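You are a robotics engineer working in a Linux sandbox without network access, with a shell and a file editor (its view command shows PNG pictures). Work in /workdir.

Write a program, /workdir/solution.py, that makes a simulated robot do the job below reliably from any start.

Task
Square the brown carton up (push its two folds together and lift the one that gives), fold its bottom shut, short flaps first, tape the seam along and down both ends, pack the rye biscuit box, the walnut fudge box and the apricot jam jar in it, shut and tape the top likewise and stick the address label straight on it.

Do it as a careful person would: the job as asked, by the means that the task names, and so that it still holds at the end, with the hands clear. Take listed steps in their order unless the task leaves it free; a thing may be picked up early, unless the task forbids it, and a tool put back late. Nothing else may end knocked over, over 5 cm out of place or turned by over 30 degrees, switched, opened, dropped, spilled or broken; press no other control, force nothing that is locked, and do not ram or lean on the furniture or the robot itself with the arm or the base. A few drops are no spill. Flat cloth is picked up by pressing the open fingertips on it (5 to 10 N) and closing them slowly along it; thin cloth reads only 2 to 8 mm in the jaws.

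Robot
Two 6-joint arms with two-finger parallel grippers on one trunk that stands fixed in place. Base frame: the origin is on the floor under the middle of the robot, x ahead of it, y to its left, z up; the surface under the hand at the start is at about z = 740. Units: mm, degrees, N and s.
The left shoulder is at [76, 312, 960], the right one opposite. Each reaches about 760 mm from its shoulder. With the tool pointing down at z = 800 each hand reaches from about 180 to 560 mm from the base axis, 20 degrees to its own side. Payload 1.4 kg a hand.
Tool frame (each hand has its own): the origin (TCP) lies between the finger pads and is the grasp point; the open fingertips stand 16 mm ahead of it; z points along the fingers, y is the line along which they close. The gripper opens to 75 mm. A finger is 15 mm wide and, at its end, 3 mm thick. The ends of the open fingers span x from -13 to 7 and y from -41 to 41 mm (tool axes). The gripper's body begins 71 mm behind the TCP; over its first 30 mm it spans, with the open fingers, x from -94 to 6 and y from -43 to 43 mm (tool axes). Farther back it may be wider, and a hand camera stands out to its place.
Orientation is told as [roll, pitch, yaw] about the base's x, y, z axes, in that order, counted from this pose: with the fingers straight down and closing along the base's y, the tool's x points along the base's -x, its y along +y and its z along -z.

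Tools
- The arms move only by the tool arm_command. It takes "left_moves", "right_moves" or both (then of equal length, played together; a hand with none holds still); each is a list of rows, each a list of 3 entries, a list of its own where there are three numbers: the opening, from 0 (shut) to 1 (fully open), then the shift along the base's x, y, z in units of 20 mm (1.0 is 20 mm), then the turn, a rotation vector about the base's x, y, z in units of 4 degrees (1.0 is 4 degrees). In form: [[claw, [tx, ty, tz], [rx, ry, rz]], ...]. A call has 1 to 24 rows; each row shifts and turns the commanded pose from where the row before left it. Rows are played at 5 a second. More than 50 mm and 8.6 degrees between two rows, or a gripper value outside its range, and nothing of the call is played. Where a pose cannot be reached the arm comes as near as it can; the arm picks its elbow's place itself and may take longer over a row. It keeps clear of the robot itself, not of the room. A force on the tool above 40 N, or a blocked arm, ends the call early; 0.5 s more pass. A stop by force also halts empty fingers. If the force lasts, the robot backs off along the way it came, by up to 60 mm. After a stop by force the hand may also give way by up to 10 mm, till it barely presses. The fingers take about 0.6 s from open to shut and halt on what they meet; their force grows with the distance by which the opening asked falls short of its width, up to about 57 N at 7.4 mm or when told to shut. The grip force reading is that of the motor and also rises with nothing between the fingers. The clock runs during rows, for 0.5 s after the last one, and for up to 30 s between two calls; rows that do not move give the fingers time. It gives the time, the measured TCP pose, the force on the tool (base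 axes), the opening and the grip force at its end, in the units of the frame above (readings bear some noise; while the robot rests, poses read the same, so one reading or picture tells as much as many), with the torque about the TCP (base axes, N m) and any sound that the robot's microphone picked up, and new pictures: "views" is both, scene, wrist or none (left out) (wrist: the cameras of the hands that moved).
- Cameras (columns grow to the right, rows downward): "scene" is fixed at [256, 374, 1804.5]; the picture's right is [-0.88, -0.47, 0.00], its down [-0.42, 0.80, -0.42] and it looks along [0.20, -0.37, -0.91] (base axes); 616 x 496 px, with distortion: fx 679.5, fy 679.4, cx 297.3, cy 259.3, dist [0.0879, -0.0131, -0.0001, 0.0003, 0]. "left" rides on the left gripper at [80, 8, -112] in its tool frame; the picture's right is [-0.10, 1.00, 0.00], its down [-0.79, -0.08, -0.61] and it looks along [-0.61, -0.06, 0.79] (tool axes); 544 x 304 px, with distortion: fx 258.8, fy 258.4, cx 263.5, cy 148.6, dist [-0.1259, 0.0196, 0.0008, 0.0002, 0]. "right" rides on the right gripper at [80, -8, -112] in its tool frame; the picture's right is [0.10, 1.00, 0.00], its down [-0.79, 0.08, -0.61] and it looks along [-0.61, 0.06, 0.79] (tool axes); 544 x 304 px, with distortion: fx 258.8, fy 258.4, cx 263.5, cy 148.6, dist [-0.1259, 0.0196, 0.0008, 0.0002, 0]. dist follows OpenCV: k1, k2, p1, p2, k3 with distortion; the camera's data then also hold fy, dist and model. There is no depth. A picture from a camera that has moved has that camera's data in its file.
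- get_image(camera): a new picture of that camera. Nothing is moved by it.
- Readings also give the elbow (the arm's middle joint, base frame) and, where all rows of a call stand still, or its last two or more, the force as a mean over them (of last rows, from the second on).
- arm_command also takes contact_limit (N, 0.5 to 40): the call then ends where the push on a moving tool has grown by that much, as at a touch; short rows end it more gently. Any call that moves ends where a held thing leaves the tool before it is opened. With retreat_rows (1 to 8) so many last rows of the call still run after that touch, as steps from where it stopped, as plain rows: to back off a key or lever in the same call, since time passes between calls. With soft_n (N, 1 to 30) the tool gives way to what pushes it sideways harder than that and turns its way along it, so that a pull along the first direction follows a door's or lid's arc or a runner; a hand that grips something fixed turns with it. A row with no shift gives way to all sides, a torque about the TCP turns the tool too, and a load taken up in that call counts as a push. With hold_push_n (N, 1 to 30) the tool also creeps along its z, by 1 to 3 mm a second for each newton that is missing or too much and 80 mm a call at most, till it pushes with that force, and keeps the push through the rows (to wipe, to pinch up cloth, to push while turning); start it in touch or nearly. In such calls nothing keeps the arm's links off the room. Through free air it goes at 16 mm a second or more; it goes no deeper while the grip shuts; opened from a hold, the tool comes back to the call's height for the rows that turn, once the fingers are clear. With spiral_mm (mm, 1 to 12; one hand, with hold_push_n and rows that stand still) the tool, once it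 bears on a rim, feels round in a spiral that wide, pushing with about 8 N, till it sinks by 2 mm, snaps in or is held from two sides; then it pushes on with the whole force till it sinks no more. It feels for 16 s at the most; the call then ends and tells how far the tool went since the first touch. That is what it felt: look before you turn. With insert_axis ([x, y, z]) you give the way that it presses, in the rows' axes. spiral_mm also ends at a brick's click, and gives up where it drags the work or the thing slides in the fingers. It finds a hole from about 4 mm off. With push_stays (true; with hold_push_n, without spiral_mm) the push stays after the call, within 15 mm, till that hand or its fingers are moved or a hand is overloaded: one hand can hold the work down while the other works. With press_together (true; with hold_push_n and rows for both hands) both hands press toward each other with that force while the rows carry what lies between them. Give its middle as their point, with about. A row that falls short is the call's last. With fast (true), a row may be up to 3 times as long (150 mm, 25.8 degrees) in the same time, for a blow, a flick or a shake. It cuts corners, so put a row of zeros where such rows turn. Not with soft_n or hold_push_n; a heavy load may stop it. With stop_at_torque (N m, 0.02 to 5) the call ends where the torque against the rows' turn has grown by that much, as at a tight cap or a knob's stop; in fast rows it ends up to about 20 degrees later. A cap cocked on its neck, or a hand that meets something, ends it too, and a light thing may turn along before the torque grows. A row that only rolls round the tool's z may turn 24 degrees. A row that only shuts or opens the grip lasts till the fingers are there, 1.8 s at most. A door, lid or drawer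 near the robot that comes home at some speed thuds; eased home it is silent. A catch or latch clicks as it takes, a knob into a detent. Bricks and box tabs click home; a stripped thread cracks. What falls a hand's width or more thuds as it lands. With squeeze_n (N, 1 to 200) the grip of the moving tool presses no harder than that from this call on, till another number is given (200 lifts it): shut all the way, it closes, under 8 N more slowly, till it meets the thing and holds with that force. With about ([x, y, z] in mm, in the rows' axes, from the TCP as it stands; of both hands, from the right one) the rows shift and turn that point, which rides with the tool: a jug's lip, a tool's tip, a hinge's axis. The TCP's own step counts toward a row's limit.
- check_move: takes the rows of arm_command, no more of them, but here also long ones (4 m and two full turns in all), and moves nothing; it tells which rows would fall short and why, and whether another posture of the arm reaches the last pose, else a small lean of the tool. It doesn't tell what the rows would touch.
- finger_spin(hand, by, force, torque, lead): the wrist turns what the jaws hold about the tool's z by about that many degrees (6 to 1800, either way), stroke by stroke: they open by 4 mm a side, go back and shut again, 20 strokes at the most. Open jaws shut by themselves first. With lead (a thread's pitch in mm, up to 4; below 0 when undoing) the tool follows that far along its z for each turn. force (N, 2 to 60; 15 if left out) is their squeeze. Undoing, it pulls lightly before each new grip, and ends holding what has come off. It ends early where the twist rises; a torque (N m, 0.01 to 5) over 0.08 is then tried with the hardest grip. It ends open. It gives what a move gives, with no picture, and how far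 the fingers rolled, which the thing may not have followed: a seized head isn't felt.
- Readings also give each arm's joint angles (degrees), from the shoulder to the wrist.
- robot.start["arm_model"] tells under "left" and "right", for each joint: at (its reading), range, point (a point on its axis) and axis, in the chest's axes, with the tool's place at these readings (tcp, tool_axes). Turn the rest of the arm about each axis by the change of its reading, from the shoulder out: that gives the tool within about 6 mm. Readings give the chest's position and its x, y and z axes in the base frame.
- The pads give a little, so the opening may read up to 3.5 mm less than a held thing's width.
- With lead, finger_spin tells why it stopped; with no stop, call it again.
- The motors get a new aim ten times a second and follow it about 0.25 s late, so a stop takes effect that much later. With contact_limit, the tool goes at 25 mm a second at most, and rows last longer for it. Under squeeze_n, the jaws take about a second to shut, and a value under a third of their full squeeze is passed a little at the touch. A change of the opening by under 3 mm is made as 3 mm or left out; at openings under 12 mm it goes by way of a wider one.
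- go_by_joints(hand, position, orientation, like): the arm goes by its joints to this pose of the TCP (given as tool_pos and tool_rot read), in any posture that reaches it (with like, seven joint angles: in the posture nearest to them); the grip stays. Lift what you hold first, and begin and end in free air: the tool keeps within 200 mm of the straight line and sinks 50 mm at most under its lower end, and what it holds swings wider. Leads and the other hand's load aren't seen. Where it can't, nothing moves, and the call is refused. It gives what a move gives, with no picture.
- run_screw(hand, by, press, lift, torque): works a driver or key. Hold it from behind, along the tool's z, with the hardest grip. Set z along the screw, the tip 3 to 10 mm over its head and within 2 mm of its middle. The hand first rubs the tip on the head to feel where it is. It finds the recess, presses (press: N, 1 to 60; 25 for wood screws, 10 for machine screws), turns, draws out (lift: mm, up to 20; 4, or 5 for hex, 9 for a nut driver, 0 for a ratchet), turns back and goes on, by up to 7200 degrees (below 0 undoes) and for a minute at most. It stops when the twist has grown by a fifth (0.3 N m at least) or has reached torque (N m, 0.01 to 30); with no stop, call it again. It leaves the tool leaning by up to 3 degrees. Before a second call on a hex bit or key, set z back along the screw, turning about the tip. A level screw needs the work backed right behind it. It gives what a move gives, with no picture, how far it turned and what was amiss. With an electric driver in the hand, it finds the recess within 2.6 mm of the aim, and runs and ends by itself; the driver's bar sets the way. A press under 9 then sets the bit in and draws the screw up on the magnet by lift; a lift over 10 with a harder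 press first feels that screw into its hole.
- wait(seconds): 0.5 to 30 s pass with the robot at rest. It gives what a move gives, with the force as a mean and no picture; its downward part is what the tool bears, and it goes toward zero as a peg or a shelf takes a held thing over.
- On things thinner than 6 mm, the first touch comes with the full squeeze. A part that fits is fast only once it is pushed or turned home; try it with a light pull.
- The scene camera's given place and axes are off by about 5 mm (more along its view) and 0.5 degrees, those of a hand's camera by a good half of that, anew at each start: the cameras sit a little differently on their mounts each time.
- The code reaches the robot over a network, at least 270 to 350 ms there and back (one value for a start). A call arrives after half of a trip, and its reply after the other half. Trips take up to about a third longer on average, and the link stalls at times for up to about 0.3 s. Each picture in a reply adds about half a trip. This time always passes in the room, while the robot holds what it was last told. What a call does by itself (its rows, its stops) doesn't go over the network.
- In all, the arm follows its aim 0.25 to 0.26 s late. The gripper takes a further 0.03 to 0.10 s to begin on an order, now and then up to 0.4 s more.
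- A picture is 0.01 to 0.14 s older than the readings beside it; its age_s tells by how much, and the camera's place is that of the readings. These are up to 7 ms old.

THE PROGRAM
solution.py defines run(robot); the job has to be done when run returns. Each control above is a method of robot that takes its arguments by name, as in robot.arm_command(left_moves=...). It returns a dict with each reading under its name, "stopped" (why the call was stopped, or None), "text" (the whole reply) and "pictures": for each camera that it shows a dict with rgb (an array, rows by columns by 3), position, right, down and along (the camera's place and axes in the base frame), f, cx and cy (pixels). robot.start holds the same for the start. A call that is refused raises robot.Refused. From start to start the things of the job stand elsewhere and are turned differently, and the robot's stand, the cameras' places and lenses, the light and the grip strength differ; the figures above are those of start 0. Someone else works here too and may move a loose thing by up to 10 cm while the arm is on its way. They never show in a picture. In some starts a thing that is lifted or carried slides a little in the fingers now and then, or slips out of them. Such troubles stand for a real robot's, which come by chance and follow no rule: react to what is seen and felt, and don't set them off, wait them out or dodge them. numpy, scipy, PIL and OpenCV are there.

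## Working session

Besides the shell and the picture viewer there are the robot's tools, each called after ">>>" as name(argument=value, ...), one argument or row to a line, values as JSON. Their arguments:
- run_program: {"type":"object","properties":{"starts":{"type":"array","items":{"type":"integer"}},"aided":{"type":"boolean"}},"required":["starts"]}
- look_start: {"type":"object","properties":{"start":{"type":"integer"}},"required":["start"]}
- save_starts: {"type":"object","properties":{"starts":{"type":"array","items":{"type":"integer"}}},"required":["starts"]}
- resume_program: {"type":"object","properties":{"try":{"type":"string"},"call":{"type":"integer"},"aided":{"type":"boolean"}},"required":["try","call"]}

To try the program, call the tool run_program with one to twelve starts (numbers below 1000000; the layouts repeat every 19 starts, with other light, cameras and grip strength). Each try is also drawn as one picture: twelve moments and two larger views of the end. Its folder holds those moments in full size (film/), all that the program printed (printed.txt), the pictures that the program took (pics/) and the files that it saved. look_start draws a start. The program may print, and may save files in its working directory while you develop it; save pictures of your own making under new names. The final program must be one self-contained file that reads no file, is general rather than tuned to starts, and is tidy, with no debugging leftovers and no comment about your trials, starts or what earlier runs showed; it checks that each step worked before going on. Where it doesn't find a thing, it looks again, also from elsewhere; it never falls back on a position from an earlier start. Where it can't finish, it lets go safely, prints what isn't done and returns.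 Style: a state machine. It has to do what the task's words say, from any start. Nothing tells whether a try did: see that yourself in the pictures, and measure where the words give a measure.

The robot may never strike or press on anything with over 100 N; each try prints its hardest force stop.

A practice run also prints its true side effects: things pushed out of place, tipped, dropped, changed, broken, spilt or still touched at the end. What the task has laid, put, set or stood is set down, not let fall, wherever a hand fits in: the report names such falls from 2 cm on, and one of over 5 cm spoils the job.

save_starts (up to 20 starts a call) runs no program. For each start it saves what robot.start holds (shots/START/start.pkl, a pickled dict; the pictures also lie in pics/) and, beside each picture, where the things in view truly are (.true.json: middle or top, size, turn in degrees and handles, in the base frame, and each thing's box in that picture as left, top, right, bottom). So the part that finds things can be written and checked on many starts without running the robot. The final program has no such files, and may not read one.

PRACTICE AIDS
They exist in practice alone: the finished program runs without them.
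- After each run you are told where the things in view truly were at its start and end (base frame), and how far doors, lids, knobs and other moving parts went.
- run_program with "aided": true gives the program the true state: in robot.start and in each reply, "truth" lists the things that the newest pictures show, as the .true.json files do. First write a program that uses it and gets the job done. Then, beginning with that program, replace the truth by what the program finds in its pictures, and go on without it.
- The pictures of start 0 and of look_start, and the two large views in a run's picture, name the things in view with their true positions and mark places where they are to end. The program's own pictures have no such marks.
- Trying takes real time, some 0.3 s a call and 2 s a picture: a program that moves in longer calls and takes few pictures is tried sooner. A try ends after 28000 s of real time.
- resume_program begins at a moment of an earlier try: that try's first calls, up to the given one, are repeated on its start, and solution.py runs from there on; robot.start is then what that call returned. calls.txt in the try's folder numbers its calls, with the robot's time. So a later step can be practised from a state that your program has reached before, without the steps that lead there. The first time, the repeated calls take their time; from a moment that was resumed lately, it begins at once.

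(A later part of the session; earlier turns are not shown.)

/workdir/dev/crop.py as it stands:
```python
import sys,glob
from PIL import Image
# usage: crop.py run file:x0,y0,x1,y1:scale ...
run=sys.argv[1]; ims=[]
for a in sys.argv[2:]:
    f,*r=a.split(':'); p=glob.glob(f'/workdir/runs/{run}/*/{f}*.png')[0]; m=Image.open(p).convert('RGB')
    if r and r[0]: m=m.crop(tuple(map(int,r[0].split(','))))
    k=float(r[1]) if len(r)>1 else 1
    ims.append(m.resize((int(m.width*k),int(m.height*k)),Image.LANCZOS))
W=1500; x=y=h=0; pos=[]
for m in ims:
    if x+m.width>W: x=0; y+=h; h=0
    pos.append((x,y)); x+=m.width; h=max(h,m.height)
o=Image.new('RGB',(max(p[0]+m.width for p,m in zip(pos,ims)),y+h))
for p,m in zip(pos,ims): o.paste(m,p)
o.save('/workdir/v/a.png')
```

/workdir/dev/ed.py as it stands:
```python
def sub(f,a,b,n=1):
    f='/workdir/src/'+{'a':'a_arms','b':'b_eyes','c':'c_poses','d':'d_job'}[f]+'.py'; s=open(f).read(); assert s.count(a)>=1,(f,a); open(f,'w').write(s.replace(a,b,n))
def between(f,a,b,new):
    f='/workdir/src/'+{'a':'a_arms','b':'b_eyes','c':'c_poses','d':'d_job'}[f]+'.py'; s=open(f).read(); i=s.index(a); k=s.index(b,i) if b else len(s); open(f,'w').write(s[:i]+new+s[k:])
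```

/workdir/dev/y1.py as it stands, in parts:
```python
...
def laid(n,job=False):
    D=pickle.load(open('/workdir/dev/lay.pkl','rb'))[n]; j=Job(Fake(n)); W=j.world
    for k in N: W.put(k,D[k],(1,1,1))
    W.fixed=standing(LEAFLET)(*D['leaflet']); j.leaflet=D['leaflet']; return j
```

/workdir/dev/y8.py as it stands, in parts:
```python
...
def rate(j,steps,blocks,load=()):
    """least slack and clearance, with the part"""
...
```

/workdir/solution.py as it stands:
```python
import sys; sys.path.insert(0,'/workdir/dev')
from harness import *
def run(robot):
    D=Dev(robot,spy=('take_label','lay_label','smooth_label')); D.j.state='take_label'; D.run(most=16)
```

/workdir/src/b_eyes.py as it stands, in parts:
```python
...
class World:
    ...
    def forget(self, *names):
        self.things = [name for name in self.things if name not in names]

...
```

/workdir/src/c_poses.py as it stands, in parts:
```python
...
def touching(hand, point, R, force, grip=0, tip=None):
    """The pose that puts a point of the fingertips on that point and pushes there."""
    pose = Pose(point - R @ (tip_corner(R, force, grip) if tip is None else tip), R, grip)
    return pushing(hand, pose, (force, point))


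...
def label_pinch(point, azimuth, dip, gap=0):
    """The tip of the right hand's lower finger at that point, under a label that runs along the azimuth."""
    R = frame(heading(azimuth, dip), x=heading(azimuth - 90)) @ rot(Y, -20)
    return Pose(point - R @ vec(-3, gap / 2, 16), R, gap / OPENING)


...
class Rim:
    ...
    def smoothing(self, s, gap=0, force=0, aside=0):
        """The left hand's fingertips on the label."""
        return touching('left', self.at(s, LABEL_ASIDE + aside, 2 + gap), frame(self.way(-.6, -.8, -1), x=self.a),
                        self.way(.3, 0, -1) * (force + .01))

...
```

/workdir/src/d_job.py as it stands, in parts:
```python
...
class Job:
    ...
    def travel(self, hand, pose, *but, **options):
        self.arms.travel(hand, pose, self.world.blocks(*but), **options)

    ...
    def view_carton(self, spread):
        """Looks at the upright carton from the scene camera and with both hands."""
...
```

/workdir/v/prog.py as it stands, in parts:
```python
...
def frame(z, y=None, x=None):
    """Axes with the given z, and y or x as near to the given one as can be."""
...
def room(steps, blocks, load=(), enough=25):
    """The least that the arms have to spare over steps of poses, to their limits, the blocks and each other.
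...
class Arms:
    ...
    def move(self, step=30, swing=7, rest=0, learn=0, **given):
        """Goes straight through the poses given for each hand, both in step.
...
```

View /workdir/runs/127_start7/film.png

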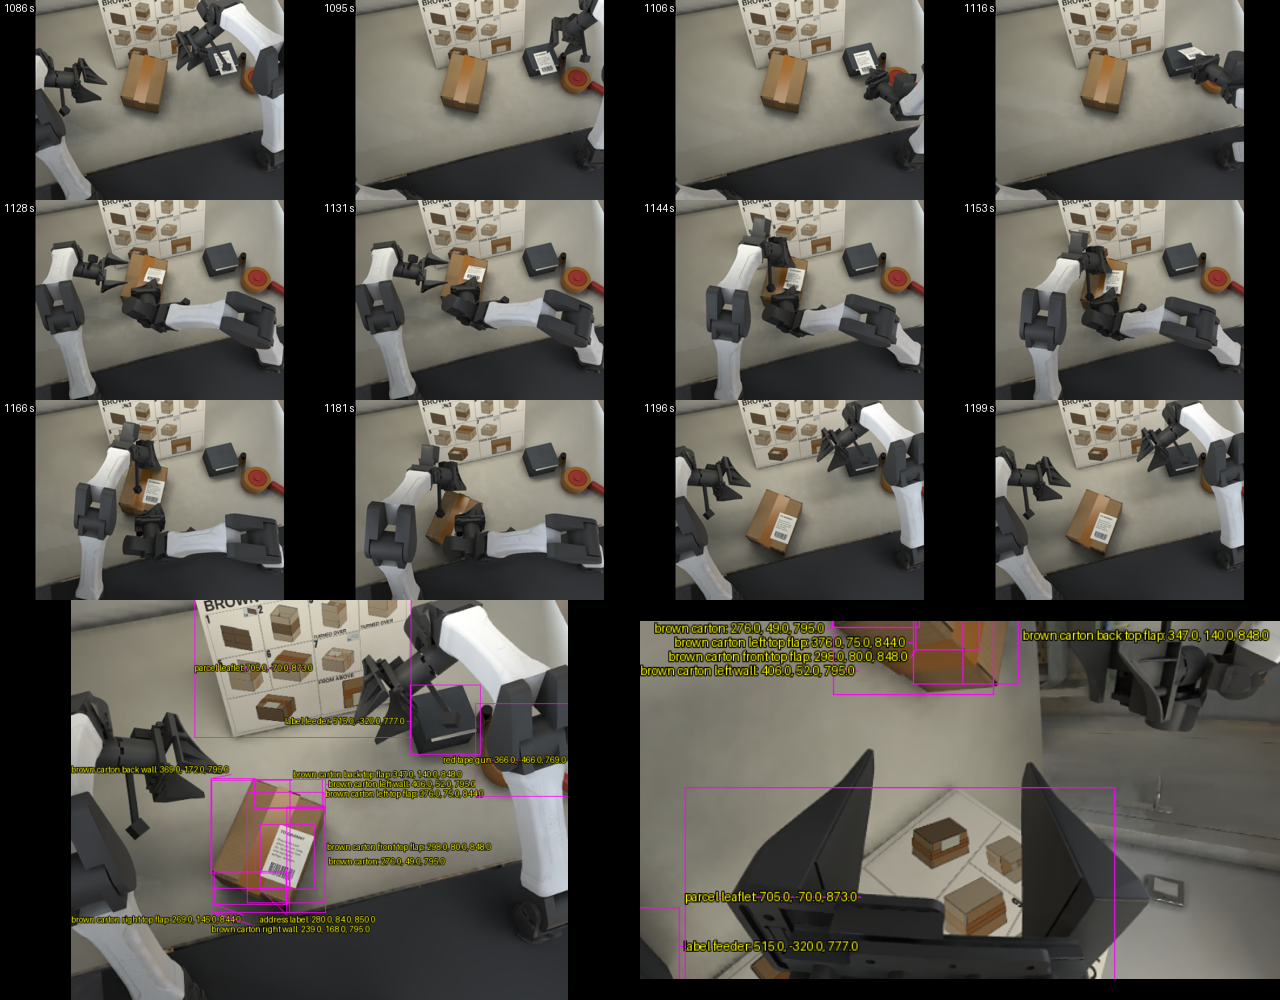

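```bash
cd /workdir/dev; cat > t1.py <<'E'
from y8 import *
j=laid(7); W=j.world; W.forget('flat carton',*GOODS); res=[]
for zs,zo,roll in product((-.9,-.6,-.3,0,.3),(-.2,-.5,-.8,-1.1),range(0,360,20)):
    w=[]
    for pl in ((466,40,150),(416,15,144)):
        k=Rim('top',*pl); R=frame(k.way(zs,zo,-1),x=k.a)@rot(Z,roll)
        st=[{'left':touching('left',k.at(s,-38,2),R,-Z*6),'right':label_pinch(k.at(40+b,-38,13),k.seam-180,25,14)} for s in (-45,-10) for b in (0,30)]+[{'left':touching('left',k.at(48,-38,2),R,-Z*6)}]
        w.append(room(st,W.fixed,enough=40))
    res.append((round(min(w)),zs,zo,roll))
for r in sorted(res)[::-1][:14]: print(r)
E
timeout 200 python t1.py
```

```text
(20, -0.3, -0.2, 280)
(20, -0.3, -0.2, 260)
(20, -0.3, -0.2, 80)
(20, -0.3, -0.2, 60)
(20, -0.3, -0.2, 40)
(20, -0.3, -0.5, 280)
(20, -0.3, -0.5, 260)
(20, -0.3, -0.5, 80)
(20, -0.3, -0.5, 60)
(20, -0.3, -0.5, 40)
(20, -0.3, -0.8, 300)
(20, -0.3, -0.8, 280)
(20, -0.3, -0.8, 260)
(20, -0.3, -0.8, 100)
```

```bash
cd /workdir/dev; cat > t1.py <<'E'
from y8 import *
j=laid(7); W=j.world; W.forget('flat carton',*GOODS); res=[]
for zs,zo,sg in product((-.3,0),(-.5,-.8),(1,-1)):
    for pl in ((466,40,150),(416,15,144)):
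        k=Rim('top',*pl); R=frame(k.way(zs,zo,-1),y=sg*k.a)
        st=[{'left':touching('left',k.at(s,-38,2),R,-Z*6)} for s in (-45,48)]
        st2=[{'left':touching('left',k.at(s,-38,2),R,-Z*6),'right':label_pinch(k.at(40+b,-38,13),k.seam-180,25,14)} for s in (-45,0) for b in (0,30)]
        print(zs,zo,sg,R[:,0].round(1),rate(j,st,{'l':W.fixed}),rate(j,st2,{'l':W.fixed})[1])
E
timeout 200 python t1.py
```

```text
-0.3 -0.5 1 [-0.4 -0.8  0.4] [(27, 0, 'l', 6), (42, 0, 'l', 'upper', 'body')] (3, 2, 'l', 'body', 'arm')
-0.3 -0.5 1 [-0.5 -0.7  0.4] [(27, 0, 'l', 6), (42, 0, 'l', 'upper', 'body')] (4, 2, 'l', 'body', 'arm')
-0.3 -0.5 -1 [ 0.4  0.8 -0.4] [(33, 0, 'l', 4), (42, 0, 'l', 'upper', 'body')] (-4, 2, 'l', 'fing', 'arm')
-0.3 -0.5 -1 [ 0.5  0.7 -0.4] [(39, 0, 'l', 6), (42, 0, 'l', 'upper', 'body')] (-4, 2, 'l', 'fing', 'arm')
-0.3 -0.8 1 [-0.4 -0.7  0.6] [(29, 0, 'l', 6), (42, 0, 'l', 'upper', 'body')] (12, 2, 'l', 'body', 'arm')
-0.3 -0.8 1 [-0.5 -0.6  0.6] [(30, 0, 'l', 6), (42, 0, 'l', 'upper', 'body')] (12, 2, 'l', 'body', 'arm')
-0.3 -0.8 -1 [ 0.4  0.7 -0.6] [(30, 0, 'l', 4), (42, 0, 'l', 'upper', 'body')] (4, 2, 'l', 'fing', 'arm')
-0.3 -0.8 -1 [ 0.5  0.6 -0.6] [(36, 1, 'l', 6), (42, 0, 'l', 'upper', 'body')] (4, 2, 'l', 'fing', 'arm')
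0 -0.5 1 [-0.4 -0.8  0.4] [(-3, 0, 'l', 4), (42, 0, 'l', 'upper', 'body')] (12, 2, 'l', 'fing', 'arm')
0 -0.5 1 [-0.5 -0.7  0.4] [(8, 0, 'l', 4), (42, 0, 'l', 'upper', 'body')] (17, 2, 'l', 'fing', 'arm')
0 -0.5 -1 [ 0.4  0.8 -0.4] [(-4, 0, 'l', 4), (42, 0, 'l', 'upper', 'body')] (7, 2, 'l', 'fing', 'arm')
0 -0.5 -1 [ 0.5  0.7 -0.4] [(7, 0, 'l', 4), (42, 0, 'l', 'upper', 'body')] (13, 2, 'l', 'fing', 'arm')
0 -0.8 1 [-0.4 -0.7  0.6] [(-4, 0, 'l', 4), (42, 0, 'l', 'upper', 'body')] (18, 2, 'l', 'fing', 'arm')
0 -0.8 1 [-0.5 -0.6  0.6] [(6, 0, 'l', 4), (42, 0, 'l', 'upper', 'body')] (20, 1, 'r', 'cam', 'body')
0 -0.8 -1 [ 0.4  0.7 -0.6] [(-5, 0, 'l', 4), (42, 0, 'l', 'upper', 'body')] (11, 2, 'l', 'fing', 'arm')
0 -0.8 -1 [ 0.5  0.6 -0.6] [(7, 0, 'l', 4), (42, 0, 'l', 'upper', 'body')] (17, 2, 'l', 'fing', 'arm')
```

```bash
cd /workdir/dev; cat > e.py <<'E'
from ed import *
between('c',"    def smoothing","    def between(self",'''    def on_label(self, s, gap=0, force=0, aside=0):
        """The left hand's fingertips on the label."""
        R = frame(self.way(-.25, -.8, -1), y=self.a)
        return touching('left', self.at(s, LABEL_ASIDE + aside, 2 + gap), R, -Z * (force + .01))

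    def dabbing(self, s, aside=0):
        return [self.on_label(s, gap, force, aside) for gap, force in ((12, 0), (0, 2), (0, 8), (0, 8), (12, 0))]

''')
between('d',"        self.travel('left', rim.smoothing(-40, 40))",None,'''        self.travel('left', rim.on_label(-42, 40))
        arms.move(left=rim.on_label(-42, 12), step=10, learn=.9)
        arms.move(left=rim.dabbing(-42) + rim.dabbing(-24) + rim.dabbing(-6)[:-1], step=12)
        tips = rim.at(free - 53, LABEL_ASIDE + span @ rim.d, 2 + free * sin(7))
        arms.move(right=label_pinch(tips, azimuth, dip, 14), rest=2)
        arms.move(right=[label_pinch(tips + rim.way(*by), azimuth, dip, 14) for by in ((30, 0, 0), (90, -60, 50))], step=6)
        arms.move(left=rim.on_label(-6, 12))
        return 'press_label'

    def press_label(self):
        arms, world, rim = self.arms, self.world, self.rim()
        for aside in (0, -22, 22):
            arms.move(left=[pose for s in (-42, -24, -6, 12, 29, 45) for pose in rim.dabbing(s, aside)], step=15)
        arms.move(left=rim.on_label(40, 80), step=15)
        self.view_carton((4, 4, 2, 1, 1, 1, 1, 1))
        return 'done'
''')
E
python e.py; cd ..; sed -i "s/smooth_label/press_label/; s/ D.j.state='take_label';//" solution.py
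```

```text
(no output)
```

>>> resume_program(
  try="127_start7",
  call=564,
  aided=true,
)

```text
start 7: the program ran to its end; ended at 1227 s after 52 calls; force stops 0; side effects: none; picture: runs/128_start7/film.png
truly, at the start (base frame, mm): brown carton middle [359.0, 25.0, 742.0], turned -90.0 degrees; rye biscuit box middle [400.0, 240.0, 760.0], turned -90.0 degrees; brown carton inside top [312.0, 25.0, 818.0], turned -90.0 degrees; walnut fudge box middle [305.0, 212.0, 758.0], turned -80.0 degrees; apricot jam jar middle [495.0, 230.0, 765.0], turned -90.0 degrees; address label middle [485.0, -320.0, 815.0], turned -90.0 degrees; brown carton back wall middle [359.0, -125.0, 751.0], turned to 178.0 degrees (shut 90.0, open 0.0); brown carton back bottom flap middle [268.0, -125.0, 751.0], turned to 0.0 degrees (shut 90.0, open 0.0); brown carton back top flap middle [451.0, -125.0, 751.0], turned to 0.0 degrees (shut 90.0, open 0.0); brown carton front bottom flap middle [268.0, 25.0, 742.0], turned to 0.0 degrees (shut 90.0, open 0.0); brown carton left wall middle [359.0, 50.0, 748.0], turned to 2.0 degrees (shut 90.0, open 0.0); brown carton left bottom flap middle [272.0, 50.0, 748.0], turned to 0.0 degrees (shut 90.0, open 0.0); brown carton left top flap middle [447.0, 50.0, 748.0], turned to 0.0 degrees (shut 90.0, open 0.0); brown carton front top flap middle [451.0, 25.0, 742.0], turned to 0.0 degrees (shut 90.0, open 0.0); label feeder middle [515.0, -320.0, 777.0], turned -90.0 degrees; red tape gun middle [386.0, -455.0, 769.0], turned 0.0 degrees
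truly, at the end (base frame, mm): brown carton middle [445.0, -35.0, 795.0], turned 155.0 degrees; address label middle [464.0, -3.0, 850.0], turned -116.0 degrees; brown carton front top flap middle [461.0, 0.0, 848.0], turned to 90.1 degrees (shut 90.0, open 0.0); brown carton right top flap middle [422.0, 60.0, 844.0], turned to 89.8 degrees (shut 90.0, open 0.0); brown carton left top flap middle [539.0, 7.0, 844.0], turned to 89.8 degrees (shut 90.0, open 0.0); brown carton back top flap middle [500.0, 67.0, 848.0], turned to 90.1 degrees (shut 90.0, open 0.0); brown carton right wall middle [389.0, 77.0, 795.0], turned to 92.3 degrees (shut 90.0, open 0.0); brown carton back wall middle [516.0, 101.0, 795.0], turned to 87.7 degrees (shut 90.0, open 0.0); brown carton left wall middle [572.0, -10.0, 795.0], turned to 92.3 degrees (shut 90.0, open 0.0); label feeder middle [515.0, -320.0, 777.0], turned -90.0 degrees; parcel leaflet middle [705.0, -70.0, 873.0], turned -90.0 degrees; red tape gun middle [366.0, -466.0, 769.0], turned 38.0 degrees
truly, parts that move: brown carton back wall turns from 90 (shut) to 0 (open) degrees: 178 at the start, 87.7 to 178 on the way, 87.7 at the end; brown carton back bottom flap turns from 90 (shut) to 0 (open) degrees: 0 at the start, 0 to 0 on the way, 0 at the end; brown carton back top flap turns from 90 (shut) to 0 (open) degrees: 0 at the start, 0 to 90.3 on the way, 90.1 at the end; brown carton front bottom flap turns from 90 (shut) to 0 (open) degrees: 0 at the start, 0 to 0 on the way, 0 at the end; brown carton left wall turns from 90 (shut) to 0 (open) degrees: 2 at the start, 2 to 92.3 on the way, 92.3 at the end; brown carton left bottom flap turns from 90 (shut) to 0 (open) degrees: 0 at the start, 0 to 0 on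 the way, 0 at the end; brown carton left top flap turns from 90 (shut) to 0 (open) degrees: 0 at the start, 0 to 90 on the way, 89.8 at the end; brown carton front top flap turns from 90 (shut) to 0 (open) degrees: 0 at the start, 0 to 90.3 on the way, 90.1 at the end
 [573] look label ok true(499,-23,863,-25,36) err(-5,1,2,0,3) s42/42 l22/52
 [577] look label ok true(508,-25,862,-26,35) err(-5,2,2,1,3) s40/40 l24/51
== 594 press_label top (50s)
 [616] look top ok true(480,33,155,-2,90,90,90,90) err(-7,2,0,0,0,0,-10,-3) s69/211 r85/200 l107/212
== 616 done top (87s)
```

```bash
cd /workdir; cat runs/128_start7/log.txt | sed 's/,-2,90,90,90,90//' | cut -c1-200;  python dev/crop.py 128_start7 $(ls runs/128_start7/pics | grep png | grep -v scene | tail -2 | sed 's/.png/::1.3/' | tr '\n' ' ') $(ls runs/128_start7/pics | grep scene.png | tail -1 | sed 's/.png/:150,100,450,330:2.2/')
```

```text
565 lay_label t1120 |r (38,-47,88) e(1,-1,0) F(0,-3,1) g0  ## box(-8,2,1) label(0,-44,60,0,35,32,89)
567 lay_label t1125 |l (34,67,94) e(5,3,-3) F(4,-3,1) g75  ## box(-8,2,1) label(0,-44,60,0,35,32,88)
570 lay_label t1128 |r (38,-47,75) e(2,-1,1) F(0,-3,0) g0  ## box(-8,2,1) label(1,-43,46,0,36,17,75)
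574 lay_label t1131 |r (32,-44,73) e(3,-3,1) F(1,-3,0) g0  ## box(-7,3,0) label(-7,-40,44,-1,35,16,73)
578 lay_label t1134 |r (31,-41,74) e(3,-1,1) F(0,-3,0) g0  ## box(-6,3,0) label(-8,-38,46,-1,35,17,74)
580 lay_label t1139 |r (46,-42,18) e(1,0,1) F(0,0,1) g0  ## box(-6,3,0) label(-3,-39,10,-1,1,1,19)
582 lay_label t1143 |l (-36,-37,61) e(6,1,-2) F(1,0,0) g2  ## box(-6,3,0) label(-3,-39,10,-1,1,1,18)
584 lay_label t1145 |l (-41,-36,36) e(6,3,0) F(1,-1,1) g0  ## box(-6,3,0) label(-3,-39,10,-1,1,2,18)
587 lay_label t1153 |l (-5,-36,17) e(1,-3,13) F(-2,-1,14) g0  ## box(-6,3,0) label(-2,-39,9,-1,1,2,17)
589 lay_label t1155 |r (43,-42,23) e(1,-1,-1) F(-1,3,-2) g14  ## box(-6,3,0) label(-2,-39,9,-1,0,2,16)
591 lay_label t1160 |r (134,-101,72) e(2,1,-2) F(-1,1,-2) g14  ## box(-6,3,0) label(-1,-40,3,-1,0,2,4)
593 lay_label t1162 |l (-6,-37,31) e(6,3,-4) F(-2,0,-1) g0  ## box(-7,2,0) label(-1,-39,3,-1,0,2,4)
597 press_lab t1177 |l (45,-38,30) e(6,3,-5) F(0,1,-1) g0  ## box(-7,2,0) label(-1,-39,3,-1,0,2,4)
601 press_lab t1193 |l (45,-59,31) e(6,3,-4) F(-4,0,-2) g0  ## box(-6,3,0) label(-1,-40,3,-1,0,2,4)
605 press_lab t1209 |l (45,-15,31) e(6,4,-4) F(0,0,0) g0  ## box(-7,2,0) label(-1,-39,2,-1,0,2,2)
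607 press_lab t1212 |l (41,-37,101) e(7,4,-2) F(2,1,-2) g0  ## box(-7,2,0) label(-1,-39,2,-1,0,2,2)
610 press_lab t1220 |r (-45,-143,99) e(2,-1,0) F(-3,1,1) g75  ## box(-7,2,0) label(-1,-39,2,-1,0,2,2)
613 press_lab t1225 |l (126,124,101) e(6,4,-2) F(-2,2,0) g75  ## box(-7,2,0) label(-1,-39,2,-1,0,2,2)
```

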